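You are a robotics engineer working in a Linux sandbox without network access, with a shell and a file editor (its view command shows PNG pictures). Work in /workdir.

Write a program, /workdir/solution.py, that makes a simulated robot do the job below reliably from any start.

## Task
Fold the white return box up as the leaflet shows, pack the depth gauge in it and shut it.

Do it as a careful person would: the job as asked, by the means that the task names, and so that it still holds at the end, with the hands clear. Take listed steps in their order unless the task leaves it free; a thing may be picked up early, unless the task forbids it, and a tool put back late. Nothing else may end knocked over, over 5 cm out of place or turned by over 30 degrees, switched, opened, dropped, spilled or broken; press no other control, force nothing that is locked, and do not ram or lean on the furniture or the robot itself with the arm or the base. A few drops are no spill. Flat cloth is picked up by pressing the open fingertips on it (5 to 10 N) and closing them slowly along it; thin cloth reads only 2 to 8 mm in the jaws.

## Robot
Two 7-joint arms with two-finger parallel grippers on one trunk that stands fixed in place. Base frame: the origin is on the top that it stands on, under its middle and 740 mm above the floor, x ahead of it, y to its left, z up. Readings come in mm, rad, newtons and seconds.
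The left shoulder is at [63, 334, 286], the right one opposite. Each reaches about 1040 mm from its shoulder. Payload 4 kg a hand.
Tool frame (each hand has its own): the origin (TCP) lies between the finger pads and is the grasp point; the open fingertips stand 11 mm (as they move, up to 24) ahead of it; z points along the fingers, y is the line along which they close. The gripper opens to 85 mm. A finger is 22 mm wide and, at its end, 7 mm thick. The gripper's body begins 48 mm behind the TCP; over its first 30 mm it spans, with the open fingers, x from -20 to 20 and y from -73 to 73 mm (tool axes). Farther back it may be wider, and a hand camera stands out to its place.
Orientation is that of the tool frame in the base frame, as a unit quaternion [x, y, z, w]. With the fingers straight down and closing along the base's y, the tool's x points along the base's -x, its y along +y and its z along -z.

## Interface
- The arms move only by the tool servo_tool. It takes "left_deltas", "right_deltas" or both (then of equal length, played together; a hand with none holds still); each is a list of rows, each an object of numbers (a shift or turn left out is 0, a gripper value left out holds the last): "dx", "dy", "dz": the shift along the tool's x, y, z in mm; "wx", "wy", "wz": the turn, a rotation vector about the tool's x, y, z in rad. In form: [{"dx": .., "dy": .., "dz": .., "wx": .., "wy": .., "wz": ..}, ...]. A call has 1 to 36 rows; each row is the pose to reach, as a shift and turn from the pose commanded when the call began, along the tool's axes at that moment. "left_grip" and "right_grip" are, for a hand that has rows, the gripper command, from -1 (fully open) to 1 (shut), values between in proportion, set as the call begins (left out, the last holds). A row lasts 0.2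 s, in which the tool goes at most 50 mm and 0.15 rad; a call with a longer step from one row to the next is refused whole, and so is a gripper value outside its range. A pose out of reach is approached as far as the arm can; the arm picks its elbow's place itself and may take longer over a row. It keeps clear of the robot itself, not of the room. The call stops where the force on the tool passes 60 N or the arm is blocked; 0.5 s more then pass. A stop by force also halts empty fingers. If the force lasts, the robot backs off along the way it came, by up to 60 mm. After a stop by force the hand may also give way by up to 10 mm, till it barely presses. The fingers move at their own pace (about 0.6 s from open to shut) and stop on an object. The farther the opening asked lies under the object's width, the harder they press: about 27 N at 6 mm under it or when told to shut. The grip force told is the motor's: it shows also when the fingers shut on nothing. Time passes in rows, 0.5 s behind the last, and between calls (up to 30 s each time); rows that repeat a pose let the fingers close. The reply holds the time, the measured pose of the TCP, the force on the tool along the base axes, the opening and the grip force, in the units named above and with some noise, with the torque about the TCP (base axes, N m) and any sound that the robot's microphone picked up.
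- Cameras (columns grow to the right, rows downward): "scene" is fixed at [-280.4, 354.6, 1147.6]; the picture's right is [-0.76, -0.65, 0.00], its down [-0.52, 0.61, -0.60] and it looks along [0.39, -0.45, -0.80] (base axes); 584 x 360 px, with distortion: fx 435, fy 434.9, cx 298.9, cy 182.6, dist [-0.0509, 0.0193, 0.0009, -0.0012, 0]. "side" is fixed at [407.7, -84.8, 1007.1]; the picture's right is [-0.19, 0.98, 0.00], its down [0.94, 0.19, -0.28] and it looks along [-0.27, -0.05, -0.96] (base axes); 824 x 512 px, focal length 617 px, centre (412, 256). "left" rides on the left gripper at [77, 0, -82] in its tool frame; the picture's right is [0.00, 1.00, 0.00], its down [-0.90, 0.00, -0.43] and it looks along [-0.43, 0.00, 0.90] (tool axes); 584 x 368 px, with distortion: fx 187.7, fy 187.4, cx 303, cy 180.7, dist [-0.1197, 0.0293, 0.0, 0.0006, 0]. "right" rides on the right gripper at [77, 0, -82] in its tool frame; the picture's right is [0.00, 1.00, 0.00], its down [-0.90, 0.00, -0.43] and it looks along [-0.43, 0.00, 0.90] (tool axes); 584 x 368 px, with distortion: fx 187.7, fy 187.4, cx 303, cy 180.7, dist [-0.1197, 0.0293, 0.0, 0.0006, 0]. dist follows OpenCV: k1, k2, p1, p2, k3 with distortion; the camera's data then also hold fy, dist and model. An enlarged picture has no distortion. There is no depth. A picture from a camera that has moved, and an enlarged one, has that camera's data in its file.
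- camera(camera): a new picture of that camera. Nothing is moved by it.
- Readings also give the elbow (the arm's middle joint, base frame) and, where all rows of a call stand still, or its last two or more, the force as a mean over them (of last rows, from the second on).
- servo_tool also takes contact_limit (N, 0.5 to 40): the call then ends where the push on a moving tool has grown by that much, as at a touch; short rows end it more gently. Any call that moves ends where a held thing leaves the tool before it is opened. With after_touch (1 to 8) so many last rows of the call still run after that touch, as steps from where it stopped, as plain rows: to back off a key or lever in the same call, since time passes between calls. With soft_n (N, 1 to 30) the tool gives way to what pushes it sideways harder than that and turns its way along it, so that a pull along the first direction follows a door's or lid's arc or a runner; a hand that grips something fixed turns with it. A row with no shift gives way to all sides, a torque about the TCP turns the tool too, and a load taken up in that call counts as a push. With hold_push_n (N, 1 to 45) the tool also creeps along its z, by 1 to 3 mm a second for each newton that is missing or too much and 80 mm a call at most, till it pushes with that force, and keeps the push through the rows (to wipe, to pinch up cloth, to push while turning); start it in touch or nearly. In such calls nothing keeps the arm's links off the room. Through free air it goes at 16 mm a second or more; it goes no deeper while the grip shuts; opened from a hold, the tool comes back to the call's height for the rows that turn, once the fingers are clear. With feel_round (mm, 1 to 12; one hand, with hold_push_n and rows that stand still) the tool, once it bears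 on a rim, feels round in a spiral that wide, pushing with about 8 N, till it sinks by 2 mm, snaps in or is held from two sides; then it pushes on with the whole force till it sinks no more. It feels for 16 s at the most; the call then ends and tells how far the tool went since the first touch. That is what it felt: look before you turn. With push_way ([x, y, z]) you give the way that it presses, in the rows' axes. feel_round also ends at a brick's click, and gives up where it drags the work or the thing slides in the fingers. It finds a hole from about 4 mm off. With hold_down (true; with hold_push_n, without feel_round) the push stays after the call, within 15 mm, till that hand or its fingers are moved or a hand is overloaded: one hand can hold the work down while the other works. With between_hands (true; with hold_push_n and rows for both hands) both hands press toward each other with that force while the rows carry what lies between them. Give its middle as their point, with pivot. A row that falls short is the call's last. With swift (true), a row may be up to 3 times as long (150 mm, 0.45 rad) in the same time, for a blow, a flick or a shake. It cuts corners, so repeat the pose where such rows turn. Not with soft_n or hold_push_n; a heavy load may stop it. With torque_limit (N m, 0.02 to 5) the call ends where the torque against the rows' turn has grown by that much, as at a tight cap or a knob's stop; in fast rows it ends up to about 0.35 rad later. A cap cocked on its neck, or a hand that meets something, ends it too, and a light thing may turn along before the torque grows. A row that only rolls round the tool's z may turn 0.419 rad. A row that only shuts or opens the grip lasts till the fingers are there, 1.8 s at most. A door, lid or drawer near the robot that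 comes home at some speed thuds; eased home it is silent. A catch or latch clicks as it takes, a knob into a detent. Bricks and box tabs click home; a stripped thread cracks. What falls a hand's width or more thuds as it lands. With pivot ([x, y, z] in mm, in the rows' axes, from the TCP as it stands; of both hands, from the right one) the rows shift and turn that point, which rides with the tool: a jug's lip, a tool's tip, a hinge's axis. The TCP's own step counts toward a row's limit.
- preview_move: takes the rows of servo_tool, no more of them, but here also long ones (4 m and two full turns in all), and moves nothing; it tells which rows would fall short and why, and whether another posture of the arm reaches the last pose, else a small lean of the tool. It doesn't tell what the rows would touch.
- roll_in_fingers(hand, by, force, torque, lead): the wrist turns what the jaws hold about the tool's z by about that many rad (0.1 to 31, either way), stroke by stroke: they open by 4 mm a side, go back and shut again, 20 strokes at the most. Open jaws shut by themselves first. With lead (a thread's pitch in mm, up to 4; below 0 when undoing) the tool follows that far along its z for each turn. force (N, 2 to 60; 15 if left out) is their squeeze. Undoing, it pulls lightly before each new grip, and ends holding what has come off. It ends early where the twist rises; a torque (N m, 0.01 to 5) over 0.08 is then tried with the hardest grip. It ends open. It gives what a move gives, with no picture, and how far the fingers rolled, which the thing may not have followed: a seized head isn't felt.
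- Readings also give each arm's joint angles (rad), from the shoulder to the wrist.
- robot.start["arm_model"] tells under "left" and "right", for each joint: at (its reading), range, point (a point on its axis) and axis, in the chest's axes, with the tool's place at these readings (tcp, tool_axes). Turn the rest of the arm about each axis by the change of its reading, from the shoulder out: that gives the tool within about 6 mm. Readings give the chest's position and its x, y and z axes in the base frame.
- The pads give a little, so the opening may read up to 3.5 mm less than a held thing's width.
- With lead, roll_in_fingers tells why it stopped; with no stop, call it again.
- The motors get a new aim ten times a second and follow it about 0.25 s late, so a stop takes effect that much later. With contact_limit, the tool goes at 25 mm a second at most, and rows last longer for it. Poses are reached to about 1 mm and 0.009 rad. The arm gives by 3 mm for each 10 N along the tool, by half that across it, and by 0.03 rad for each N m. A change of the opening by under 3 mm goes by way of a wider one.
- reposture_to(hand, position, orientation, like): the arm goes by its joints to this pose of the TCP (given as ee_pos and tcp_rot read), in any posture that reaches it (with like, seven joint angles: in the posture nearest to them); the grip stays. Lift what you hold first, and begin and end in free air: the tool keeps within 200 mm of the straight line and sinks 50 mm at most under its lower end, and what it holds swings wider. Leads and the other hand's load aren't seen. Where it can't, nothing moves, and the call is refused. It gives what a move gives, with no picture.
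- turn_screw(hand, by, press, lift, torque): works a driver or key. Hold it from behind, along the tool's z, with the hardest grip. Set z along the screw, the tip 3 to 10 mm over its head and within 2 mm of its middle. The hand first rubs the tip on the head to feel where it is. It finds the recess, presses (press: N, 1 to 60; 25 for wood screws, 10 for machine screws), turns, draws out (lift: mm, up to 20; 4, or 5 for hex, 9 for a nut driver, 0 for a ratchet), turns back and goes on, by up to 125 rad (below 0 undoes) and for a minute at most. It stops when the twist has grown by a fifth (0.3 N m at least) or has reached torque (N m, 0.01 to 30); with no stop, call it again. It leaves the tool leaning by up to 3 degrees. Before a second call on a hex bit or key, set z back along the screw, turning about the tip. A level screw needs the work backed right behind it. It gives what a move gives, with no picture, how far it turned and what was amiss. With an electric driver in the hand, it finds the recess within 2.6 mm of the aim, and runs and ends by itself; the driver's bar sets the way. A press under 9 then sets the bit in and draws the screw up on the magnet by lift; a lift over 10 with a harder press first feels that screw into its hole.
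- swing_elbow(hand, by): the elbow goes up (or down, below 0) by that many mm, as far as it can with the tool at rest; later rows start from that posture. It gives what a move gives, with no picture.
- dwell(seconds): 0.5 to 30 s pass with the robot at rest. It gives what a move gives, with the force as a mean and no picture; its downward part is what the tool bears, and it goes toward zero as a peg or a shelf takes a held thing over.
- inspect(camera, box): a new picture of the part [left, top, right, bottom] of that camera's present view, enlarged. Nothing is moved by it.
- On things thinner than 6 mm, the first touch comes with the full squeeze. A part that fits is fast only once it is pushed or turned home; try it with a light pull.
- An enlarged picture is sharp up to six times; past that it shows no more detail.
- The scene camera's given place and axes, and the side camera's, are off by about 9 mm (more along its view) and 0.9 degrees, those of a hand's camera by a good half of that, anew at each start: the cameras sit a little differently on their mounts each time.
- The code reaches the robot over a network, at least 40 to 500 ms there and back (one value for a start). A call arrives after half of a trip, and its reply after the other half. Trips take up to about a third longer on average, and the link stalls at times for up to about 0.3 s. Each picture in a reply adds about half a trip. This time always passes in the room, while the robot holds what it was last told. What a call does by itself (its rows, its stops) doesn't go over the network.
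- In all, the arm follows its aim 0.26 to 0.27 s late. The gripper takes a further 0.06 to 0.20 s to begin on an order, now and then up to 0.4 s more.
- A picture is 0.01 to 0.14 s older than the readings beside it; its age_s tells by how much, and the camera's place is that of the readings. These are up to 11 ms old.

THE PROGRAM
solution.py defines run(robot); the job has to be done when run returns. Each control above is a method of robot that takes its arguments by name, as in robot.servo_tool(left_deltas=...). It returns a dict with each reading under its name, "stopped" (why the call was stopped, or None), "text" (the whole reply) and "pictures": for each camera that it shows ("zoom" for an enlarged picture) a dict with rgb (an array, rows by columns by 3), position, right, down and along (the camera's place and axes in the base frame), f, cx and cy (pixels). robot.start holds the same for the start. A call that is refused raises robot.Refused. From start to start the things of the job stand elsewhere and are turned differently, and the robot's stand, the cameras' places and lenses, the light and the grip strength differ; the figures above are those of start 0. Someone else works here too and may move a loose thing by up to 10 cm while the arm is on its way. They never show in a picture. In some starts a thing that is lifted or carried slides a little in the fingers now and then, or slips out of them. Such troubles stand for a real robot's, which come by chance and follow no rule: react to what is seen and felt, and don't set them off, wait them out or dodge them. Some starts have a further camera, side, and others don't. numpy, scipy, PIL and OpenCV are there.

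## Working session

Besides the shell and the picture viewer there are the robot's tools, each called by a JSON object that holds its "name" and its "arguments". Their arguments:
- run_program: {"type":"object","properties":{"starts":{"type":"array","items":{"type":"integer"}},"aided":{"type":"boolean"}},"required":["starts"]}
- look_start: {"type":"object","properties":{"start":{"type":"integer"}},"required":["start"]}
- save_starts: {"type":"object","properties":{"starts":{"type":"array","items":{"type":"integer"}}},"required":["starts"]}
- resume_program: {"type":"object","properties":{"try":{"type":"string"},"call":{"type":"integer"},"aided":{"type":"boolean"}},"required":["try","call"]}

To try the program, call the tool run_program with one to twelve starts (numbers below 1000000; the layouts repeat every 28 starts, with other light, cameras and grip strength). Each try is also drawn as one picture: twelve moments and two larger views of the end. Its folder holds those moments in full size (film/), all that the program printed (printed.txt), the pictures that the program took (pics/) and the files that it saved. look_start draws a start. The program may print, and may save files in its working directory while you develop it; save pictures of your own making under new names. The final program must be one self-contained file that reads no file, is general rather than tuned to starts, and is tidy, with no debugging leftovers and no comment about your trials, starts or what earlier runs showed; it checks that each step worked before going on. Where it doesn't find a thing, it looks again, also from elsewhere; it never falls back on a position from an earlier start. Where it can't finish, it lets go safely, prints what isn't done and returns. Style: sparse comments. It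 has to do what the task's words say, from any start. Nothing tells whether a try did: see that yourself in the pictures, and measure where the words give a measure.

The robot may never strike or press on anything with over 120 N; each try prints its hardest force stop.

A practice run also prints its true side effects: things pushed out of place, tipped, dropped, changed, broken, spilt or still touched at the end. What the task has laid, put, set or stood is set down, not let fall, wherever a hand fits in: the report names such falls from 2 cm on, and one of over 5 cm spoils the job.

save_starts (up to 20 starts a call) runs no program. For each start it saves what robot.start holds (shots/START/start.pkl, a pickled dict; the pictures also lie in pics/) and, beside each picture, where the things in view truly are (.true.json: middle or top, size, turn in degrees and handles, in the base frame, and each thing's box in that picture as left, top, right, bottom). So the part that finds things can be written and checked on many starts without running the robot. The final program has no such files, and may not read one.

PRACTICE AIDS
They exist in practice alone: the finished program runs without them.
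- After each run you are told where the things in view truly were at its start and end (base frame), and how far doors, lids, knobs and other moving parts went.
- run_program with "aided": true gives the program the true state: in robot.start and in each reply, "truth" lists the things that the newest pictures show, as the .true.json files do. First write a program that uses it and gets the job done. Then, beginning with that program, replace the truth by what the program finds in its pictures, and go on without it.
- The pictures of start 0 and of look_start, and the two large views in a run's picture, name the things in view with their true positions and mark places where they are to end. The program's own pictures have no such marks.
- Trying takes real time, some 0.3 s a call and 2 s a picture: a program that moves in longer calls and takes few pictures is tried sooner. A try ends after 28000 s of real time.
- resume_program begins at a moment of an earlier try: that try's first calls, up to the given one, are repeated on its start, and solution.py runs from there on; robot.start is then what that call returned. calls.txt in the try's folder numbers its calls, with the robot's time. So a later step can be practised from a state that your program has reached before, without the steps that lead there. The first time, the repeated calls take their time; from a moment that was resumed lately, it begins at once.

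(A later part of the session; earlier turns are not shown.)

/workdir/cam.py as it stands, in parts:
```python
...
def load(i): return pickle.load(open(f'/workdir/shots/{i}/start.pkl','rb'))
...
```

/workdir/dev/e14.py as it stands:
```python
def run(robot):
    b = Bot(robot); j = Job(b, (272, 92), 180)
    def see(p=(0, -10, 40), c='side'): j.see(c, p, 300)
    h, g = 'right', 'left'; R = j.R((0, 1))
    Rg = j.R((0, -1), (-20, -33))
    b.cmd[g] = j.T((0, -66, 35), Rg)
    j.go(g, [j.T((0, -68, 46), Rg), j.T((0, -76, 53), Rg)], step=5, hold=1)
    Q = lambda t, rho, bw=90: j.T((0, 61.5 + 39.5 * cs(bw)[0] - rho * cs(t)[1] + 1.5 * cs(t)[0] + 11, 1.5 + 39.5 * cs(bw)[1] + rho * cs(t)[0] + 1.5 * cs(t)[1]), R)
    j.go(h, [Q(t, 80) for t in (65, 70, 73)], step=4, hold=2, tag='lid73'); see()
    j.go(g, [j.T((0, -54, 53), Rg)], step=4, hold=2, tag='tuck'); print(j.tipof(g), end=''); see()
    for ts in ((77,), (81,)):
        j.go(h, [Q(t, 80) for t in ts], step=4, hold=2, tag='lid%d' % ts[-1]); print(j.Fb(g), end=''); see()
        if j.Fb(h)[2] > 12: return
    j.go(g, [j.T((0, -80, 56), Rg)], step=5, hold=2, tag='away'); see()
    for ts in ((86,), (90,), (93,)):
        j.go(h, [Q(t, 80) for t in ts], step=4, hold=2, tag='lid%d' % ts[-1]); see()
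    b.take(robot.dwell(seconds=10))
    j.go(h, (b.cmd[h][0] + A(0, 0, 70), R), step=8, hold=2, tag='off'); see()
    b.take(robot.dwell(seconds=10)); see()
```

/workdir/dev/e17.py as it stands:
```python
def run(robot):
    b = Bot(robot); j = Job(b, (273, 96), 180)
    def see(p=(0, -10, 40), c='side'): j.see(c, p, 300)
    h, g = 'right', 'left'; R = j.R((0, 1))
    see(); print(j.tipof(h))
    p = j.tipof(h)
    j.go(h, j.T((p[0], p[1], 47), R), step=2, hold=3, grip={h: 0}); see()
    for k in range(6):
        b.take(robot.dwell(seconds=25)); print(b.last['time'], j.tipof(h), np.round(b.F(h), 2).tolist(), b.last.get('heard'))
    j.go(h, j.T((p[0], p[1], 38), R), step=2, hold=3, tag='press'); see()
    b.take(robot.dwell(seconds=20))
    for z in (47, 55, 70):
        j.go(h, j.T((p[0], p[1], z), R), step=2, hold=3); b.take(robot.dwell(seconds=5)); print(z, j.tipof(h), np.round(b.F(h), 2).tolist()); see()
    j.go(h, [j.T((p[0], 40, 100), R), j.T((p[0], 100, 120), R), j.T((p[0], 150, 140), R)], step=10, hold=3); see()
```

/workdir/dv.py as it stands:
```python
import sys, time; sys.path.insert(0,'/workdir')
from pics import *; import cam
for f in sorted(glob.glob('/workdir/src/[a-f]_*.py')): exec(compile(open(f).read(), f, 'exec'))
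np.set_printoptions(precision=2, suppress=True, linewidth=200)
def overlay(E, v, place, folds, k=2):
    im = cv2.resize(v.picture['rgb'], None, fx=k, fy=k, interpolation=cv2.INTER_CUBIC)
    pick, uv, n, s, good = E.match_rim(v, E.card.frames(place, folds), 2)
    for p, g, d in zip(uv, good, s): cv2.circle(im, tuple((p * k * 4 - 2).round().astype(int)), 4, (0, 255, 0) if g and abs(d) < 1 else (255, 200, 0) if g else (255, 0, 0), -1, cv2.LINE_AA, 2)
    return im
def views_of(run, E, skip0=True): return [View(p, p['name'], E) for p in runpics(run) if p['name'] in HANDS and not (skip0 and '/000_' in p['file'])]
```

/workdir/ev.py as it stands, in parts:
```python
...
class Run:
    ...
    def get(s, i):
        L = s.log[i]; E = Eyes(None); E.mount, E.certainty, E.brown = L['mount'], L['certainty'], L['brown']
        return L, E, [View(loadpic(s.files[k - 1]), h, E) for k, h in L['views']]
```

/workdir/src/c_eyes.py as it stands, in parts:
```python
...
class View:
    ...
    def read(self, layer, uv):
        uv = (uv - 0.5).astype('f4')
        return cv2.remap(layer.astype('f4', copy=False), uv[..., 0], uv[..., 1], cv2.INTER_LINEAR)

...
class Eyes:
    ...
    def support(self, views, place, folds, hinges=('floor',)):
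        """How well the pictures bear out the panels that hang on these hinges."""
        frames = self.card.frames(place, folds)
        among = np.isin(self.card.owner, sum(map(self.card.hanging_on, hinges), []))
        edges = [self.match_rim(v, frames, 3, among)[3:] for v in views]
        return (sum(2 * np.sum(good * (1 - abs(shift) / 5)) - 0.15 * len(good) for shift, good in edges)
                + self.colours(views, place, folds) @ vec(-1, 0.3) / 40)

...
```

```bash
cd /workdir && cat src/f_job.py src/z_debug.py
```

```text
# ---------------------------------------------------------------- the job

class Job:
    def __init__(self, robot):
        self.robot, self.arms = robot, Arms(robot)
        self.eyes = Eyes(self.arms)
        self.card = self.eyes.card
        self.place = self.gauge = self.planner = self.views = None
        self.folds, self.packed, self.calibrated = {}, False, False

    # ---- moving in the box frame

    def at(self, pose):
        return place_pose(self.place, pose)

    def local(self, h):
        return box_pose(self.place, self.arms.aim[h])

    def angle(self, hinge):
        return self.folds.get(hinge, 0)

    def rim(self):
        return self.card.outline(self.place, self.folds)

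    def push(self, h):
        return rot_z(self.place[2]).T @ self.arms.force(h)

    def go(self, h, poses, opening=None, **options):
        self.go_both({h: poses}, grip=None if opening is None else {h: opening}, **options)

    def go_both(self, paths, **options):
        self.arms.move({h: [*map(self.at, poses)] for h, poses in paths.items()}, **options)

    def lower(self, h, pose):
        """Come down on the pose from above, slowly at the end."""
        start, near = self.local(h), raised(pose, 30)
        self.go(h, [above(pose, max(start[0][2], near[0][2])), near])
        self.go(h, [pose], step=8, hold=2)
        self.arms.settle(h)

    def press(self, h, pose, force):
        self.lower(h, raised(pose, 9))
        self.go(h, [raised(pose, -6)], step=4, hold=2)
        if self.push(h)[2] < 2:
            raise Setback('the hand found nothing to press on')
        for _ in range(3):
            self.go(h, [(self.local(h)[0] + 0.35 * (self.push(h) - vec(0, 0, force)), pose[1])], step=4, hold=2)
            if self.push(h)[2] > 0.8 * force:
                break

    def travel(self, goals, grip=None, then=None):
        arms = self.arms
        arms.opening.update(grip or {})
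        for attempt in range(3):
            try:
                for leg in self.planner.routes(goals, then or {}):
                    arms.move(leg, hold=2)
                    arms.settle(*leg)
                    for h in leg:
                        arms.lift_elbow(h)
            except Setback:
                for h in HANDS:
                    arms.lift_elbow(h)
            twisted = attempt < 2 and any(map(arms.twisted, HANDS))
            astray = [h for h, (p, R) in goals.items() if norm(arms.aim[h][0] - p) + 100 * norm(rot_log(arms.aim[h][1].T @ R)) > 25]
            clear = attempt or all(arms.apart({h: stacked(poses), OTHER[h]: arms.aim[OTHER[h]]}).min() > 0 for h, poses in (then or {}).items())
            if clear and not astray and not twisted:
                return
            if attempt or twisted:
                self.home()
        for h in astray:
            arms.bar(h, goals[h])
        raise Setback('the hands could not get there')

    def home(self):
        """Bring both arms up to their plain postures."""
        arms = self.arms
        for z, reach in ((315, 900), (380, 480)):
            ups = {}
            for h, (p, R) in arms.aim.items():
                S = arms.shoulder[h]
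                ups[h] = [(vec(*(S + (p - S) * min(1, reach / norm((p - S)[:2])))[:2], max(z, p[2])), R)]
            with suppress(Setback):
                arms.move(ups)
        clearance = lambda h: np.minimum(arms.apart({**arms.aim, h: stacked(arms.swing(h, arms.aim[h], REST[h], 12))}), 40).sum()
        for h in 2 * sorted(HANDS, key=clearance, reverse=True):
            with suppress(Setback):
                if norm(arms.aim[h][0] - REST[h][0]) > 10 or arms.twisted(h):
                    arms.straighten(h, REST[h])

    def rise(self):
        """Low hands go up together, so that they cannot hook on each other."""
        for _ in range(3):
            low = {h: pose for h, pose in self.arms.aim.items() if pose[0][2] < HOVER - 30}
            if not low:
                return
            lift = HOVER - min(p[2] for p, _ in low.values())
            with suppress(Setback):
                self.arms.move({h: [raised(pose, lift)] for h, pose in low.items()}, step=30, hold=2)
                self.arms.settle(*low)

    # ---- looking

    def survey(self):
        """Raise the hands, then find the table, the blank and the gauge."""
        arms, views = self.arms, []
        self.home()
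        for x, heading in ((410, 0), (290, -90), (350, 70), (330, -40)):
            arms.move({h: arms.swing(h, arms.aim[h], (vec(x, 220 * k, 390), tool(heading * k)), 8) for h, k in OUTWARD.items()}, hold=2)
            arms.settle(*HANDS)
            views += [self.eyes.look(h) for h in HANDS]
            if len(views) < 4:
                continue
            everything = views + [self.eyes.look('scene')]
            place, score = self.eyes.search(views, vec(350, 0, 0), {}, 450, range(0, 360, 5), cell=6)
            self.gauge, likeness = find_gauge(everything, (300, 0), 760, 4, range(0, 360, 12))
            if score > 0.3 and likeness > 0.65:
                self.place = self.eyes.refine(views, place, {}, learn=True).place
                covered = np.r_[self.card.shadow(self.place, {}), ground(self.gauge, (48, 48), 8).reshape(-1, 3)]
                self.planner = Planner(arms, self.card, Table(everything, covered, arms.feet))
                return
        raise GiveUp('the blank and the gauge were not both found')

    def viewpoints(self, h, target, z=HOVER):
        """Poses above the target with room for the hand, in the order of their roll."""
        out = bearing(target[:2] - self.arms.shoulder[h][:2])
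        poses = [(vec(*target[:2], z), tool(out + roll)) for roll in range(-140, 141, 20)]
        return [p for p in poses if self.planner.room(h, p) > 5]

    def calibrate(self):
        """Views of the flat blank with the wrists rolled far round tell how the cameras sit on the hands."""
        views = []
        for h in HANDS:
            poses = self.viewpoints(h, self.at((vec(0, 30, 0), np.eye(3)))[0])
            for k in sorted({0, len(poses) // 2, len(poses) - 1}) if poses else ():
                self.travel({h: poses[k]}, {h: 85})
                views.append(self.eyes.look(h))
        if self.eyes.bare(views, self.place, self.folds) < 0.06:
            self.place = self.eyes.refine(views, self.place, self.folds, learn=True).place
            self.calibrated = True

    def sight(self, usual, finished, half, turns):
        """Fit the box to new pictures from both hands, if it shows clearly in them."""
        self.views = [self.eyes.look(h) for h in HANDS]
        fit = self.eyes.locate(self.views, self.place, self.folds, usual, finished, half, turns)
        clear = fit.count >= 40 and fit.share > 0.18 and self.eyes.bare(self.views, fit.place, fit.folds) < 0.1
        if clear:
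            self.place, self.folds = fit.place, fit.folds
        return clear

    def glance(self):
        """Follow small shifts of the box while the hands are at it."""
        if not self.sight({}, True, 40, range(-15, 16, 3)) and self.eyes.bare(self.views, self.place, self.folds) > 0.15:
            raise Setback('the box is not where it was')

    def look(self, usual=None, finished=True):
        """Find the box and the gauge again, and measure the hinges in usual; tells whether a hand had to move for it."""
        nearer = sorted(HANDS, key=lambda h: norm(self.arms.shoulder[h][:2] - self.place[:2]))
        for retry in range(5):
            poses = self.viewpoints(nearer[retry % 2], self.place, 300) if retry > 1 else []
            if poses:
                with suppress(Setback):
                    self.travel({nearer[retry % 2]: poses[len(poses) * (retry - 1) // 4]})
            if self.sight(usual or {}, finished, *((250, range(-180, 180, 4)) if retry else (130, range(-42, 43, 3)))):
                break
        else:
            raise GiveUp('the box was lost from sight')
        if not self.packed:
            self.spot_gauge(self.views, 180)
        return retry > 1

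    def approach(self, goals, grip, then=None):
        """Bring the hands over the box; gives how far it is from where it was expected."""
        before = self.place
        self.travel(goals, grip, then)
        if self.look():
            self.travel(goals, grip, then)
        return norm(offset(self.place, before))

    # ---- the gauge

    def gauge_gap(self, points):
        return 1e3 if self.packed else norm(points[..., :2] - self.gauge[:2]).min() - norm(GAUGE[:2]) / 2

    def free_gauge(self):
        """Slide the box away from a gauge that lies too near its walls for the fingers."""
        rim, away = self.rim(), (self.place - self.gauge) * (1, 1, 0)
        fingers = place_points(self.gauge, vec((0, 45, 0), (0, -45, 0)))
        if norm(away) > 75 and norm(rim[rim[:, 2] > 8, None, :2] - fingers[:, :2]).min(initial=99) < 28:
            self.slide(*self.planner.hop(self.place, self.folds, self.place + np.outer((30, 50, 70), unit(away))))
            raise Setback('the gauge lay too near the box')

    def spot_gauge(self, views, half):
        gauge, likeness = find_gauge(views, self.gauge, half, 3 if half < 250 else 4, range(0, 360, 10))
        if likeness > 0.7:
            self.gauge = gauge
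        return likeness > 0.7

    def pick_gauge(self, h, place, lean):
        """Come down over the gauge in stages, looking at each, and grip it by its long sides; gives the grasp's place."""
        arms = self.arms
        for z, half in ((HOVER, 200), (110, 80)):
            arms.move({h: [gauge_pose(place, z, lean)]}, hold=2)
            arms.settle(h)
            view, before = self.eyes.look(h), self.gauge
            rough, likeness = find_gauge([view], before, half, 3, range(0, 360, 10))
            if likeness < 0.6:
                self.rise()
                self.seek_gauge()
                raise Setback('the gauge was not where it had been')
            self.gauge = find_gauge([view], rough, 76, 1, rough[2] + np.arange(-8, 9, 2))[0]
            shift = offset(self.gauge, before)
            if norm(shift[:2]) > 30 or abs(shift[2]) > 20:
                raise Setback('the gauge has been moved')
            place = place + shift
        grasp = gauge_pose(place, GRASP_Z, lean)
        arms.move({h: [raised(grasp, 30)]}, step=15, hold=1)
        arms.move({h: [grasp]}, step=5, hold=1, contact_limit=8)
        arms.move({h: [grasp]}, grip={h: 42}, hold=4)
        return place

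    def carry_gauge(self, ends, boxed=False):
        """Take the gauge to one of the ends; where that fails, it is set down at the last clear spot on the way."""
        self.free_gauge()
        arms, (h, lean, track) = self.arms, self.planner.carry(self.gauge, self.rim(), ends)
        pose = lambda row, z=None: gauge_pose(row, z or row[3], lean)
        over_floor = box_pose(self.place, pose(track[-1]))
        self.travel({h: pose(track[0], HOVER)}, {h: 80}, then={h: [*map(pose, track), pose(track[-1], HOVER)]})
        track[0, :3] = self.pick_gauge(h, track[0, :3], lean)
        twist = self.gauge[2] - track[0, 2]
        clear = [k for k, row in enumerate(track[:-1]) if not k or row[3] == CARRY_Z and self.planner.table.inside(row) > 50]
        stops = sorted({*clear[::10], clear[-1], len(track) - 1})

        def bear(poses, step):
            if not self.holds_gauge(h):
                raise Setback('the gauge is not in the fingers')
            try:
                arms.move({h: poses}, step=step, turn=.1, hold=2, laden=True)
            finally:
                self.gauge = vec(*arms.aim[h][0][:2], twist + bearing(arms.aim[h][1][:, 0]))

        back, rest_z = [], GRASP_Z
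        try:
            bear([pose(track[0])], 10)
            for a, b in zip(stops, stops[1:]):
                if a:
                    back = []
                    bear([pose(track[a], GRASP_Z + 7)], 5)
                    if arms.force(h)[2] > 0:
                        raise Setback('the gauge has slid in the fingers and touches the table')
                back = track[a:b + 1]
                if boxed and b == stops[-1]:
                    self.glance()
                    track[a:, :2] += np.linspace(0, 3, b + 1 - a).clip(0, 1)[:, None] * (self.at(over_floor)[0][:2] - track[b, :2])
                bear([*map(pose, track[a:b + 1])], 25)
            if boxed:
                self.glance()
                if norm(self.at(over_floor)[0] - arms.aim[h][0]) > 25:
                    raise Setback('the box has been pushed away')
                bear([self.at(over_floor)], 10)
            back, rest_z = [], GRASP_Z + CARD * boxed
        finally:
            if len(back) and self.holds_gauge(h):
                try:
                    bear([*map(pose, back[norm(back[:, :2] - self.gauge[:2]).argmin()::-1])], 25)
                except Setback:
                    self.rise()
                    with suppress(Setback):
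                        arms.straighten(h, pose(back[0], HOVER))
                    self.gauge = vec(*back[0, :2], twist + back[0, 2])
            self.set_down(h, rest_z + abs(lean) / 7)

    def holds_gauge(self, h):
        return abs(self.arms.gap(h) - GAUGE[1]) < 6

    def set_down(self, h, z):
        """Open the hand, having lowered what it still holds until that touches."""
        arms = self.arms
        if self.holds_gauge(h):
            with suppress(Setback):
                arms.move({h: [raised(arms.aim[h], z - arms.aim[h][0][2])]}, step=4, hold=1, contact_limit=8)
        arms.move({h: [arms.aim[h]]}, grip={h: 66}, hold=3)
        self.rise()

    def seek_gauge(self):
        for h, shift in itertools.product(HANDS, (0, 1, 2)):
            poses = self.viewpoints(h, self.gauge + (self.place - self.gauge) * shift / 2, 300)
            if poses:
                with suppress(Setback):
                    self.travel({h: poses[len(poses) * (shift + 1) // 4]}, {h: 85})
                if self.spot_gauge([self.eyes.look(h)], 500):
                    return
        raise GiveUp('the gauge was lost from sight')

    # ---- the box

    def slide(self, h, handle, line):
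        """Move the box along the line, unless it or the gauge turns out to have been moved."""
        opening = 36 if walls(self.folds) else 85
        change, swept = line[-1] - line[0], [place_pose(p, handle) for p in line]
        if self.approach({h: above(self.at(handle), HOVER)}, {h: opening}, {h: swept + [above(swept[-1], HOVER)]}) > 20:
            return
        if self.gauge_gap(place_points(line, self.card.outline(vec(0, 0, 0), self.folds))) < min(0, self.gauge_gap(self.rim()) - 8):
            return
        try:
            if walls(self.folds):
                self.lower(h, handle)
                self.go(h, [handle], 0, hold=3)
            else:
                self.press(h, handle, 18)
            held, line = self.local(h), self.place + np.linspace(0, 1, 16)[:, None] * change
            self.arms.move({h: [place_pose(p, held) for p in line[1:]]}, step=16, turn=.1, hold=2, contact_limit=30)
            self.place = line[-1]
        finally:
            self.arms.move({h: [self.arms.aim[h]]}, grip={h: opening}, hold=2)
            self.rise()
        self.look()

    def arrange(self, steps):
        """Get the box to where both hands can do the first step, with the gauge out of the way."""
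        step, goal, hops = steps[0], None, 0
        for _ in range(16):
            for later in steps if goal is None else ():
                later.adapt(self)
            room, choice = self.planner.step_room(self.place[None], step)
            h, stance = step.choices[choice[0]]
            there = goal is not None and norm(offset(self.planner.grid[goal], self.place) * (1, 1, 3)) < 8
            stay = room[0] > (12 if hops else 4) or there or hops > 3 and room[0] > 0 or not step.movable
            if stay:
                places = self.place[None]
            else:
                goal = goal or self.planner.goal(self.place, steps)
                places = self.planner.box_course(self.place, self.folds, goal)
                *grip, line = self.planner.hop(self.place, self.folds, places)
                places = np.r_[line, places]
            needed = np.r_[self.card.outline(vec(0, 0, 0), self.folds), [p for p, _ in stance.work + stance.hold]]
            if not (stay and isinstance(step, Pack)) and self.gauge_gap(place_points(places, needed)) < 25:
                self.carry_gauge(self.planner.parking(self.gauge, places))
                self.look()
                goal = None if isinstance(step, Pack) else goal
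            elif not stay:
                self.slide(*grip, line)
                hops += 1
            elif not self.calibrated and not any(self.folds.values()):
                self.calibrate()
                self.look()
            else:
                return h, stance
        raise Setback('the box could not be brought to a good place')

    def prepare(self, steps):
        """Bring the hands over the box and hold it down; gives the working hand and its way to work."""
        step = steps[0]
        h, stance = self.arrange(steps)
        g = OTHER[h]
        if stance.hold:
            hovers = {h: above(self.at(stance.work[0]), HOVER), g: above(self.at(stance.hold[0]), HOVER)}
            if self.approach(hovers, {h: step.opening, g: 0}) > 12:
                raise Setback('the box has been moved')
        if step.force:
            self.press(g, stance.hold[0], step.force)
            self.glance()
        return h, stance.way

    def reorder(self, steps):
        """Of a left step and its right twin, take first the one that suits the box's place."""
        if len(steps) > 1 and steps[0].name.replace('left', 'right') == steps[1].name:
            left, right = (self.planner.step_room(self.place[None], step)[0][0] for step in steps[:2])
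            if left < min(right, 12):
                before, steps[:2] = steps[0].before, steps[1::-1]
                chain(steps, before)

    def do(self, steps):
        step = steps[0]
        for attempt in range(9):
            begun = finished = False
            try:
                h, way = self.prepare(steps)
                begun = True
                step.act(self, h, way)
                finished = True
            except Setback as why:
                print(f'{step.name}: {why}')
            self.let_go()
            if begun:
                self.folds.update({hinge: step.before.get(hinge, 0) for hinge in step.usual})
            self.look(step.usual if begun else None, finished)
            if begun and step.done(self):
                self.folds.update(step.usual)
                return
            if attempt:
                step.failed_at.append(self.place)
        raise GiveUp(f'{step.name} did not work')

    def let_go(self):
        for h in HANDS:
            if 2 < self.arms.gap(h) < 30:
                self.arms.move({h: [self.arms.aim[h]]}, grip={h: 36}, hold=3)
        self.rise()


def run(robot):
    job, steps = Job(robot), leaflet()
    try:
        job.survey()
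        while steps:
            job.reorder(steps)
            job.do(steps)
            steps.pop(0)
        print('The box is folded, packed and shut.')
    except (GiveUp, Setback, robot.Refused) as why:
        job.let_go()
        print(f'Stopped: {why}. Not done: {", ".join(step.name for step in steps)}.')


# ---- development only
import time, pickle, traceback
np.set_printoptions(precision=1, suppress=True, linewidth=220)
NAMES = {'front wall': 'front', 'wall top': 'top', 'inner wall': 'inner', 'back wall': 'back', 'lid flap': 'flap', 'left lid wing': 'left wing', 'right lid wing': 'right wing'}
TRUTH, LOG, COUNT, MOVES, CALL0 = {}, [], [0], [], 0
short = lambda n: ''.join(w[0] for w in n.split()) if ' ' in n else n[:3]
STEPS = leaflet()
I = lambda v: ','.join('%.0f' % x for x in v)
def _wrap(cls, name):
    def deco(f):
        old = getattr(cls, name); setattr(cls, name, lambda self, *a, **k: f(old, self, *a, **k))
    return deco
@_wrap(Arms, 'note')
def _(old, self, r):
    t = r.get('truth')
    for x in (t['things'] if isinstance(t, dict) else t or []):
        n = x['name'].replace('white return box', '').strip(); TRUTH[NAMES.get(n, n)] = dict(x, t=self.state['time'])
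    MOVES.append(dict({k: v for k, v in r.items() if k not in ('pictures', 'truth', 'text')}, by=[f.name for f in traceback.extract_stack()[:-1] if f.name not in ('_', '<lambda>', 'move', 'go', 'go_both')][-4:]))
    if r.get('heard'): print('   heard', r['heard'])
    if r.get('stopped') and not ('left the tool' in r['stopped'] and MOVES[-1]['by'][-1] != 'bear') and 'set_down' not in MOVES[-1]['by']: print('   stop', r['stopped'][11:90].split('; the comm')[0], *[I(vec(*r[h + '_contact_force'])) for h in HANDS], *MOVES[-1]['by'][-2:])
    if 'out of reach' in r.get('text', ''): print('   REACH', [l[:260] for l in r['text'].split('\n') if 'out of reach' in l])
    return old(self, r)
@_wrap(Eyes, 'look')
def _(old, self, h):
    v = old(self, h); COUNT[0] += 1; v.index = COUNT[0]; return v
def true_state():
    if '' not in TRUTH: return None, {}
    return vec(*TRUTH['']['centre'][:2], TRUTH['']['yaw']), {k: v['now'] for k, v in TRUTH.items() if 'now' in v}
@_wrap(Job, 'sight')
def _(old, self, usual, finished, half, turns):
    before = self.place.copy(), dict(self.folds); near = half < 100
    ok = old(self, usual, finished, half, turns); tp, tf = true_state(); views = self.views
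    LOG.append(dict(views=[(v.index, v.hand) for v in views], before=before, usual=usual, finished=finished, half=half, turns=turns, near=near, ok=ok, place=self.place, folds=dict(self.folds), truth=(tp, tf), gauge=TRUTH.get('depth gauge'),
                    mount=dict(self.eyes.mount), certainty=self.eyes.certainty, brown=dict(self.eyes.brown), time=self.arms.state['time'], poses={h: self.arms.pose(h) for h in HANDS}, gaps={h: self.arms.gap(h) for h in HANDS}))
    pickle.dump(LOG, open('log.pkl', 'wb')); pickle.dump(MOVES, open('moves.pkl', 'wb'))
    if tp is None:
        if usual or not ok: print('  L%d' % (len(LOG) - 1), '' if ok else 'FAILED', *['%s %.0f' % (short(n), self.angle(n)) for n in usual if usual[n] > 0])
        return ok
    e = wrap(self.place - tp); bad = ['%s %.0f/%.0f' % (short(n), self.angle(n), a) for n, a in tf.items() if abs(self.angle(n) - a) > 19 or usual.get(n, 0) > 0]
    if usual or not ok or abs(e).max() > 3.2 or bad: print('  L%d%s' % (len(LOG) - 1, 'n' * near), '' if ok else 'FAILED', e if abs(e).max() > 1.5 else '', *bad, 'tilt %d' % TRUTH['']['tilt'] if TRUTH['']['tilt'] else '')
    if CHEAT:
        self.folds.update({n: a for n, a in tf.items() if abs(self.angle(n) - a) > 6})
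        if abs(e).max() > 2.5: self.place = tp
        return True
    return ok
@_wrap(Job, 'arrange')
def _(old, self, steps):
    h, st = old(self, steps); r, k = self.planner.step_room(self.place[None], steps[0])
    print('%d %s t%.0f %s %s%d r%.0f' % (len(STEPS) - len(steps), steps[0].name.upper().replace('CREASE OF THE ', ''), self.arms.state['time'], I(self.place), h[0], k[0], r[0])); return h, st
@_wrap(Job, 'slide')
def _(old, self, *course):
    a = self.place; old(self, *course); SLID.append(1); print('  >', I(self.place), 'off', I(wrap(self.place - HOP[0][-1])) if norm(wrap(self.place - HOP[0][-1])) > 6 else '')
    if len(SLID) > 32: raise GiveUp('dev abort')
SLID, HOP = [], [0]
@_wrap(Planner, 'hop')
def _(old, self, *a):
    r = old(self, *a); HOP[0] = r[2]; return r
@_wrap(Job, 'carry_gauge')
def _(old, self, e, **k):
    a = self.gauge; old(self, e, **k); print('  gauge', I(a), '->', I(self.gauge))
@_wrap(Job, 'calibrate')
def _(old, self):
    old(self)
    if not self.calibrated: print('  not calibrated')
@_wrap(Job, 'prepare')
def _(old, self, steps):
    TRIES.append(steps[0].name)
    if TRIES.count(steps[0].name) > 5 or len(TRIES) - len(set(TRIES)) > 10 or self.arms.state['time'] > 2400: raise GiveUp('dev abort')
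    return old(self, steps)
TRIES = []
@_wrap(Arms, 'lift_elbow')
def _(old, self, h):
    d = lambda: norm(self.balls(h, *self.pose(h))[0][12] - self.state[h + '_elbow'])
    a, t = d(), self.state['time']; old(self, h)
    if d() > 80: print('   elbow', h[0], '%.0f -> %.0f %.1fs' % (a, d(), self.state['time'] - t))
    ELB.append((a, d(), self.state['time'] - t))
ELB = []
@_wrap(Job, 'do')
def _(old, self, steps):
    pickle.dump(dict(LOG[-1] if LOG else {}, table=self.planner.table.__dict__, gauge_place=self.gauge, call=CALL0 + len(MOVES), place=self.place, folds=self.folds, start={k: self.robot.start[k] for k in ('arm_model', 'chest position')}), open('state_%02d.pkl' % (len(STEPS) - len(steps)), 'wb'))
    old(self, steps)
_run = run
def run(robot):
    t = time.time()
    try: _run(robot)
    except Exception: print(traceback.format_exc()[-900:])
    pickle.dump(MOVES, open('moves.pkl', 'wb'))
    e = np.array([x for x in ELB if x[2] > 0] or [(0, 0, 0)]); print('real %.0f cpu %.0f elbows %d' % (time.time() - t, time.process_time(), len(e)), e.mean(0))
CHEAT = True
```

```bash
cd /workdir && head -30 runs/078_start39/printed.txt | cut -c1-220; echo; head -50 runs/078_start50/printed.txt | cut -c1-220; ls runs/078_start39 runs/078_start39/pics | head -30
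```

```text
  gauge 480,-404,84 -> 600,-600,90
  > 189,-390,-117 off -91,-50,63
  > 202,-369,-141 off -38,-29,19
   stop row 11 (right hand): the force on the tool passed its limit at 60 N (the readin -0,-1,-0 -1,1,4 arrange slide
left side: stopped in row 11 (right hand): the force on the tool passed its limit at 60 N (the readings are from after the stop); the commanded pose is now the measured one
  > 224,-349,-154 off -16,-9,6
  > 338,-327,-211 off -2,13,9
0 LEFT SIDE t210 338,-327,-211 r5 r28
  L14   ls 81/80 
1 RIGHT SIDE t260 337,-325,-211 l2 r17
  L17  [1.6 1.6 0.1] rs 81/81 
2 LEFT EARS t302 339,-326,-210 r5 r28
  L20   lbe 78/81 lfe 82/81 
  > 304,-337,-90 off 
  > 280,-382,-60 off 
  > 322,-420,-40 off 
3 RIGHT EARS t420 322,-420,-40 r5 r25
  L29   rfe 81/82 rbe 80/81 
4 TOP t465 321,-418,-40 r4 r14
  L32  [-0.2  2.4  0.1] top 79/76 
5 FRONT WALL t523 321,-413,-40 r4 r8
  L35   fro 45/45 top 68/65 
6 INNER WALL t566 321,-411,-40 r7 r13
   heard click, click
  L38   fro 89/89 top 95/82 inn 96/97 
7 LEFT WING t624 323,-403,-39 l0 r12
  L41   lw 56/60 
8 RIGHT WING t678 325,-406,-39 r3 r11
  L44   rw 56/59 
  > 300,-381,-90 off 

  gauge 148,144,324 -> 200,-600,270
  > 156,-32,183 off -24,-52,-17
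  > 188,48,213 off -12,-32,-17
  > 183,58,217 off 
  > 197,75,221 off -3,-5,-9
  > 196,74,224 off -4,-6,-6
  > 197,81,229 off 
0 LEFT SIDE t266 197,82,229 l0 r13
  L16   ls 81/83 
  > 197,-78,310 off 
1 RIGHT SIDE t345 197,-78,310 r3 r16
  L21   rs 82/83 
  > 203,102,210 off 
  > 145,162,180 off 
2 LEFT EARS t450 145,162,180 r4 r12
  L28   lfe 81/82 lbe 80/82 
  > 203,60,250 off 
  > 142,-160,360 off 
3 RIGHT EARS t576 142,-160,360 l2 r12
  L35  [ 1.5 -0.5  0.2] rfe 79/82 rbe 79/82 
  > 162,62,360 off 
  > 226,280,350 off 6,-0,-0
  > 244,379,360 off 
  > 224,399,370 off 
4 TOP t724 224,399,370 r3 r20
  L45n FAILED  
  L46   top 64/76 
5 FRONT WALL t768 223,400,370 r3 r22
  L48n FAILED  
  L49   fro 42/44 top 70/69 
  > 242,281,350 off 
6 INNER WALL t836 242,281,350 r8 r13
   heard click, click
  L54  [ 3.8 -0.9  0.2] fro 88/89 top 82/82 inn 96/97 
  > 156,159,239 off 
  > 122,164,220 off 
7 LEFT WING t936 122,164,220 l0 r24
  L61   lw 59/61 
8 RIGHT WING t977 121,163,220 l2 r10
  L64   rw 58/60 
  > 225,160,179 off 
9 FLAP t1067 225,160,179 r5 r24
  L69   fla 68/68 
  > 201,-61,210 off 
  > 200,-81,220 off 
10 LID OFF THE TABLE t1156 200,-81,220 r5 r21
  L76   bac 23/24 
  > 179,-138,280 off 
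11 BACK WALL t1220 179,-138,280 l2 r28
  L81   bac 49/47 lid 19/21 
runs/078_start39:
calls.txt
film
film.png
log.pkl
moves.pkl
pics
printed.txt
solution.py
state_00.pkl
state_01.pkl
state_02.pkl
state_03.pkl
state_04.pkl
state_05.pkl
state_06.pkl
state_07.pkl
state_08.pkl
state_09.pkl
state_10.pkl
state_11.pkl
state_12.pkl
state_13.pkl

runs/078_start39/pics:
000_left.json
000_left.png
000_right.json
000_right.png
000_scene.json
```

```bash
cd /workdir && cat mk.sh; tail -3 solution.py; cat mb.py; cat e17.py; cat e14.py
```

```text
cd /workdir; cat src/[a-f]_*.py src/z_debug.py > solution.py; echo "CHEAT = ${1:-False}" >> solution.py; python3 -c "import solution"; date
    e = np.array([x for x in ELB if x[2] > 0] or [(0, 0, 0)]); print('real %.0f cpu %.0f elbows %d' % (time.time() - t, time.process_time(), len(e)), e.mean(0))
CHEAT = True
CHEAT = False
"""python3 mb.py RUN LOOK_A LOOK_B: the moves between two looks, fingertips in the true box frame of look A."""
exec(open('/workdir/ev.py').read())
run, a, b = sys.argv[1], int(sys.argv[2]), int(sys.argv[3]); r = Run(run); M = pickle.load(open(f'runs/{run}/moves.pkl', 'rb'))
tp = r.log[a]['truth'][0]; tp = r.log[a]['place'] if tp is None else tp; B = rot_z(tp[2]).T; I = lambda v: ','.join('%.0f' % x for x in v); last = {}
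for i, m in enumerate(M):
    if 'left_ee_pos' in m and r.log[a]['time'] < m['time'] <= r.log[b]['time']:
        out = []
        for h in HANDS:
            R = Rotation.from_quat(m[h + '_tcp_rot']).as_matrix(); o = m[h + '_opening']
            tip = B @ (vec(*m[h + '_ee_pos']) + R[:, 2] * finger_reach(o) - tp * vec(1, 1, 0))
            out.append('%s %s o%.0f F %s' % (h[0], I(tip), o, I(B @ vec(*m.get(h + '_mean force', m[h + '_contact_force'])))))
        print(i + 1, m['by'][-1], ' | '.join(out), (m['stopped'] or '')[11:60], m.get('heard') or '')
for L in r.log[a:b + 1]:
    if L['truth'][0] is not None: print(I(box_pose(tp, (L['truth'][0] * vec(1, 1, 0), np.eye(3)))[0][:2]), I([wrap(L['truth'][0][2] - tp[2])]), {short(n): round(v) for n, v in L['truth'][1].items() if n in ('back', 'lid', 'flap', 'left wing', 'right wing', 'front', 'top', 'inner')})
"""RUN LOOK: candidates of one locate from the logged state"""
exec(open('/workdir/ev.py').read())
r = Run(sys.argv[1])
old = Eyes.refine
for i in map(int, sys.argv[2:]):
    L, E, V = r.get(i); tp, tf = L['truth']
    def refine(self, views, p, f, loose=None, learn=False):
        fit = old(self, views, p, f, loose, learn)
        print('   from', wrap(p - tp).round(1), 'to', wrap(fit.place - tp).round(1), *['%s %.0f>%.0f' % (short(n), f.get(n, 0), fit.folds[n]) for n in loose], 'sh %.2f n %d sup %.0f' % (fit.share, fit.count, self.support(views, fit.place, fit.folds)))
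        return fit
    Eyes.refine = refine
    print(i, 'wrong before:', {short(n): (round(a), round(tf[n])) for n, a in L['before'][1].items() if abs(a - tf[n]) > 4})
    E.locate(V, *L['before'], L['usual'], L['finished'], L['half'], L['turns'])
"""RUN:LOOK[u] ...: one look replayed from the true state before it (u: unfinished)"""
exec(open('/workdir/ev.py').read())
ST = leaflet()
for spec in sys.argv[1:]:
    run, looks = spec.split(':'); r = Run(run)
    for s in (looks.split(',') if looks else [str(i) for i, L in enumerate(r.log) if L['usual']]):
        i = int(s.rstrip('u')); L, E, V = r.get(i); tp, tf = L['truth']; usual = L['usual']
        folds = {n: a for n, a in tf.items() if n in L['before'][1]}; folds.update({n: L['before'][1][n] for n in usual})
        t = time.time(); fit = E.locate(V, L['before'][0], folds, usual, L.get('finished', 'u' not in s), L['half'], L['turns']); bare = E.bare(V, fit.place, fit.folds)
        ok = fit.count >= 40 and fit.share > .18 and bare < .1
        e = wrap(fit.place - tp); bad = ['%s %.0f/%.0f' % (short(n), fit.folds.get(n, 0), x) for n, x in tf.items() if abs(fit.folds.get(n, 0) - x) > 12 or n in usual]
        print(run[-7:], s, '' if ok else 'FAILED', e.round(1), 'sh %.2f b %.2f' % (fit.share, bare), *bad, '%.0fs' % (time.time() - t), '<<<' * any(abs(fit.folds.get(n, 0) - x) > 9 for n, x in tf.items()), flush=True)
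```

View /workdir/runs/078_start39/film.png

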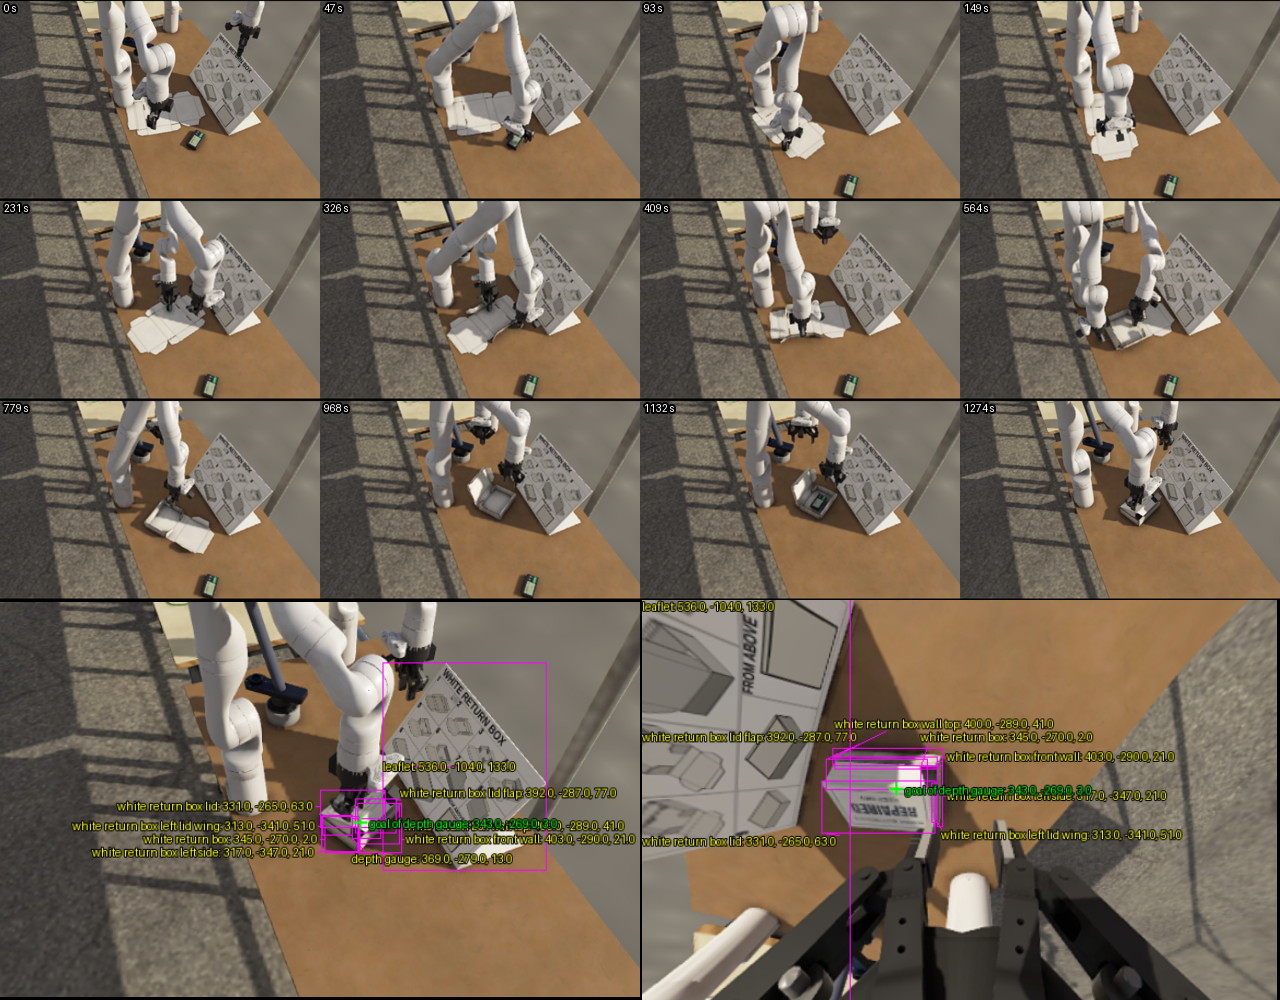

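```bash
cd /workdir && cat ev.py | head -40; cat > e30.py <<'EOF'
"""GLOB: wing checks"""
exec(open('/workdir/ev.py').read())
import glob, os
for d in sorted(glob.glob('runs/' + sys.argv[1])):
    if not os.path.exists(d + '/log.pkl'): continue
    log = pickle.load(open(d + '/log.pkl', 'rb'))
    r = Run(d[5:]) if os.path.exists(d + '/pics') else None
    for i, L in enumerate(log):
        if 'left wing' in (L['usual'] or {}) and 'back' in L['usual']:
            tf = L['truth'][1]
            s = '%s L%d true b%.0f l%.0f lw%.0f rw%.0f' % (d[5:], i, *[tf.get(n, -99) for n in ('back', 'lid', 'left wing', 'right wing')])
            if r:
                L, E, V = r.get(i)
                seen = lambda w, a: E.support(V, L['place'], {**L['folds'], w: a}, [w])
                s += ' | ' + ' ; '.join(' '.join('%.0f' % (seen(w, a) - seen(w, 85)) for a in (50, 55, 60, 65, 70, 80, 90)) for w in ('left wing', 'right wing'))
                print(s)
            elif not (tf.get('back', 0) > 80 and min(tf.get('left wing', 0), tf.get('right wing', 0)) > 80): print(s)
EOF
python3 e30.py '0[5-7]*'
```

```text
exec(open('/workdir/dv.py').read())
import pickle
short = lambda n: ''.join(w[0] for w in n.split()) if ' ' in n else n[:3]
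class Run:
    def __init__(s, run):
        s.run = run; s.log = pickle.load(open(f'/workdir/runs/{run}/log.pkl', 'rb'))
        s.files = [f for f in sorted(glob.glob(f'/workdir/runs/{run}/pics/*.png')) if '/000_' not in f]
    def get(s, i):
        L = s.log[i]; E = Eyes(None); E.mount, E.certainty, E.brown = L['mount'], L['certainty'], L['brown']
        return L, E, [View(loadpic(s.files[k - 1]), h, E) for k, h in L['views']]Traceback (most recent call last):
  File "/workdir/e30.py", line 9, in <module>
    if 'left wing' in (L['usual'] or {}) and 'back' in L['usual']:
                       ~^^^^^^^^^
KeyError: 'usual'
```

```bash
cd /workdir && sed -i "s/(L\['usual'\] or {})/(L.get('usual') or {})/" e30.py && python3 e30.py '0[5-7]*'
```

```text
060_start2 L64 true b49 l23 lw60 rw62
060_start20 L63 true b46 l33 lw63 rw60
060_start20 L66 true b71 l32 lw63 rw60
072_start0 L59 true b49 l26 lw58 rw54
072_start0 L62 true b69 l59 lw65 rw82
072_start0 L63 true b69 l59 lw65 rw82
072_start0 L64 true b44 l29 lw58 rw61
072_start0 L69 true b31 l26 lw105 rw90
072_start0 L70 true b31 l26 lw105 rw90
072_start0 L71 true b52 l30 lw60 rw61
072_start14 L65 true b31 l16 lw103 rw82
072_start14 L66 true b31 l16 lw103 rw82
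072_start14 L67 true b51 l19 lw60 rw57
072_start14 L68 true b51 l19 lw60 rw57
072_start14 L69 true b51 l19 lw60 rw57
072_start18 L56 true b45 l14 lw64 rw63
072_start18 L65 true b48 l28 lw64 rw63
072_start18 L70 true b48 l27 lw64 rw64
072_start18 L71 true b49 l28 lw64 rw64
072_start18 L72 true b49 l24 lw64 rw63
072_start22 L83 true b49 l30 lw63 rw65
072_start3 L64 true b76 l38 lw91 rw56
072_start3 L65 true b76 l38 lw91 rw56
072_start3 L66 true b76 l38 lw91 rw56
072_start3 L67 true b76 l38 lw91 rw56
072_start3 L68 true b76 l38 lw91 rw56
072_start7 L70 true b49 l24 lw59 rw48
072_start7 L75 true b50 l30 lw59 rw35
072_start7 L80 true b50 l32 lw59 rw37
072_start7 L85 true b50 l34 lw59 rw42
072_start8 L64 true b46 l21 lw60 rw62
072_start8 L69 true b48 l24 lw60 rw62
072_start8 L74 true b49 l27 lw59 rw62
072_start8 L79 true b49 l30 lw60 rw63
074_start1 L64 true b49 l17 lw62 rw59
074_start11 L67 true b49 l22 lw61 rw56
074_start11 L72 true b39 l18 lw103 rw65
074_start11 L73 true b39 l18 lw103 rw65
074_start11 L74 true b31 l17 lw69 rw65
074_start11 L79 true b50 l30 lw69 rw63
074_start11 L82 true b50 l33 lw69 rw63
074_start13 L76 true b49 l26 lw55 rw58
074_start16 L74 true b49 l22 lw56 rw65
074_start17 L64 true b85 l24 lw86 rw58
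074_start19 L54 true b49 l23 lw56 rw63
074_start2 L56 true b49 l21 lw58 rw63
074_start20 L54 true b49 l24 lw56 rw63
074_start20 L59 true b37 l19 lw71 rw87
074_start20 L60 true b37 l19 lw71 rw88
074_start20 L61 true b42 l22 lw56 rw63
074_start25 L86 true b38 l11 lw51 rw55
074_start4 L54 true b45 l14 lw58 rw53
074_start4 L55 true b45 l14 lw58 rw53
074_start4 L56 true b45 l14 lw58 rw53
074_start4 L57 true b45 l14 lw58 rw53
074_start4 L58 true b45 l14 lw58 rw53
074_start5 L51 true b49 l23 lw58 rw59
076_start0 L51 true b87 l51 lw83 rw83 | -26 -24 -21 -17 -21 2 0 ; -27 -22 -22 1 -0 -1 1
076_start12 L59 true b90 l54 lw87 rw85 | -34 -31 -27 -24 -18 2 0 ; 3 3 2 -0 1 -0 0
076_start16 L68 true b90 l54 lw86 rw87 | -24 -24 -23 -20 -10 -0 -0 ; -1 -1 -1 2 -0 -0 -0
076_start20 L49 true b88 l53 lw84 rw84 | -34 -27 -6 2 -0 -0 0 ; -24 -21 -18 -16 -12 2 0
076_start22 L89 true b91 l63 lw87 rw87 | -30 -28 -24 -21 -15 8 -0 ; -1 -1 -1 1 -0 0 0
076_start27 L48 true b89 l52 lw84 rw84 | 2 1 0 0 0 -0 0 ; -33 -30 -25 -21 -7 2 -0
076_start4 L49 true b90 l54 lw87 rw85 | -27 -25 -22 -17 -9 2 0 ; 0 0 -0 -0 -0 -0 0
076_start7 L63 true b89 l51 lw84 rw86 | -31 -27 -19 -14 1 1 0 ; -25 -21 -18 -12 8 1 -0
076_start8 L64 true b88 l51 lw83 rw83 | -27 -21 -1 2 0 -0 0 ; -25 -22 -20 -15 -18 2 0
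076_start9 L60 true b89 l53 lw85 rw86 | -24 -20 -17 -13 5 1 -0 ; 2 1 0 2 -0 2 1
077_start29 L52 true b89 l53 lw85 rw86 | 2 1 0 -0 -0 -0 -0 ; -25 -23 -19 -14 -6 2 -0
077_start30 L48 true b89 l53 lw84 rw84 | -21 -16 -2 0 0 -0 -0 ; -39 -37 -34 -29 -24 2 0
077_start33 L51 true b87 l52 lw83 rw83 | -32 -27 -3 2 -0 -1 0 ; -33 -31 -27 -23 -13 2 0
077_start38 L49 true b88 l51 lw83 rw83 | 2 1 1 2 0 0 0 ; -31 -29 -26 -21 -13 2 0
077_start41 L53 true b50 l32 lw62 rw61 | 3 4 4 2 2 0 1 ; -14 -1 16 24 31 7 -5
077_start41 L56 true b87 l53 lw84 rw84 | 2 1 0 0 0 -0 0 ; -25 -23 -20 -17 -10 2 0
077_start42 L67 true b90 l55 lw86 rw86 | -31 -25 -5 2 -0 -0 0 ; -26 -26 -24 -24 -21 1 0
077_start46 L52 true b88 l52 lw84 rw84 | 1 0 3 0 2 -0 0 ; -27 -23 -19 -14 -13 2 0
077_start47 L53 true b89 l55 lw86 rw86 | 2 1 0 1 -0 1 -0 ; -24 -22 -19 -16 -11 2 0
077_start52 L50 true b89 l54 lw86 rw85 | -33 -25 -20 1 3 3 -0 ; -29 -26 -23 -19 -15 1 0
077_start54 L90 true b90 l58 lw86 rw87 | -31 -27 -23 -20 -15 -20 -2 ; 0 -1 -1 -2 -2 -0 -0
078_start15 L97 true b90 l55 lw87 rw87 | 2 1 0 2 -0 0 1 ; -36 -34 -32 -28 -24 2 0
078_start25 L80 true b89 l53 lw86 rw86 | -31 -29 -25 -21 -12 2 0 ; 1 1 0 -0 -0 0 -0
078_start29 L50 true b89 l52 lw84 rw84 | 2 1 0 0 0 -0 0 ; -30 -27 -25 -20 -10 2 0
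078_start31 L63 true b49 l31 lw62 rw61 | -7 4 18 21 19 3 -4 ; 4 3 2 3 1 0 2
078_start31 L66 true b88 l57 lw85 rw86 | -36 -33 -30 -23 -11 2 -0 ; 2 1 0 -0 1 0 0
078_start34 L56 true b90 l61 lw87 rw86 | -30 -27 -26 -21 -17 -1 -2 ; -30 -26 -10 -21 -0 -0 0
078_start39 L69 true b90 l53 lw87 rw85 | -12 7 15 3 2 0 -0 ; -19 -16 -15 -12 -11 1 -0
078_start39 L72 true b48 l30 lw61 rw59 | -7 33 29 18 8 2 -1 ; -2 9 20 32 24 5 -4
078_start39 L77 true b87 l57 lw87 rw86 | -11 9 16 1 0 2 -0 ; -15 -15 -14 -12 -12 -0 0
078_start43 L83 true b90 l59 lw86 rw87 | -30 -29 -27 -24 -18 2 -0 ; 1 0 -0 2 -1 -1 1
078_start46 L49 true b89 l55 lw85 rw85 | 2 1 0 -0 -0 -0 -0 ; -25 -22 -19 -15 -7 2 0
078_start49 L55 true b88 l52 lw84 rw84 | 2 2 1 2 -0 -0 0 ; -30 -28 -25 -20 -17 2 0
078_start50 L91 true b50 l31 lw61 rw60 | -3 12 26 28 18 3 -3 ; 4 6 5 2 1 0 0
078_start50 L96 true b89 l55 lw86 rw87 | -41 -39 -36 -29 -21 2 -2 ; 2 1 4 0 0 0 -0
078_start50 L103 true b87 l93 lw87 rw87 | -15 -13 -10 -7 -0 0 0 ; -1 -2 -0 -0 -0 0 0
078_start50 L110 true b90 l85 lw87 rw87 | -20 -17 -16 -13 -7 -0 0 ; 2 1 2 0 0 -0 -0
078_start51 L65 true b89 l55 lw86 rw86 | -29 -27 -24 -20 -13 2 -0 ; 1 0 0 -0 1 -0 0
078_start53 L85 true b90 l57 lw87 rw87 | -26 -24 -19 -16 3 2 -0 ; 1 0 -1 1 -1 -1 1
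```

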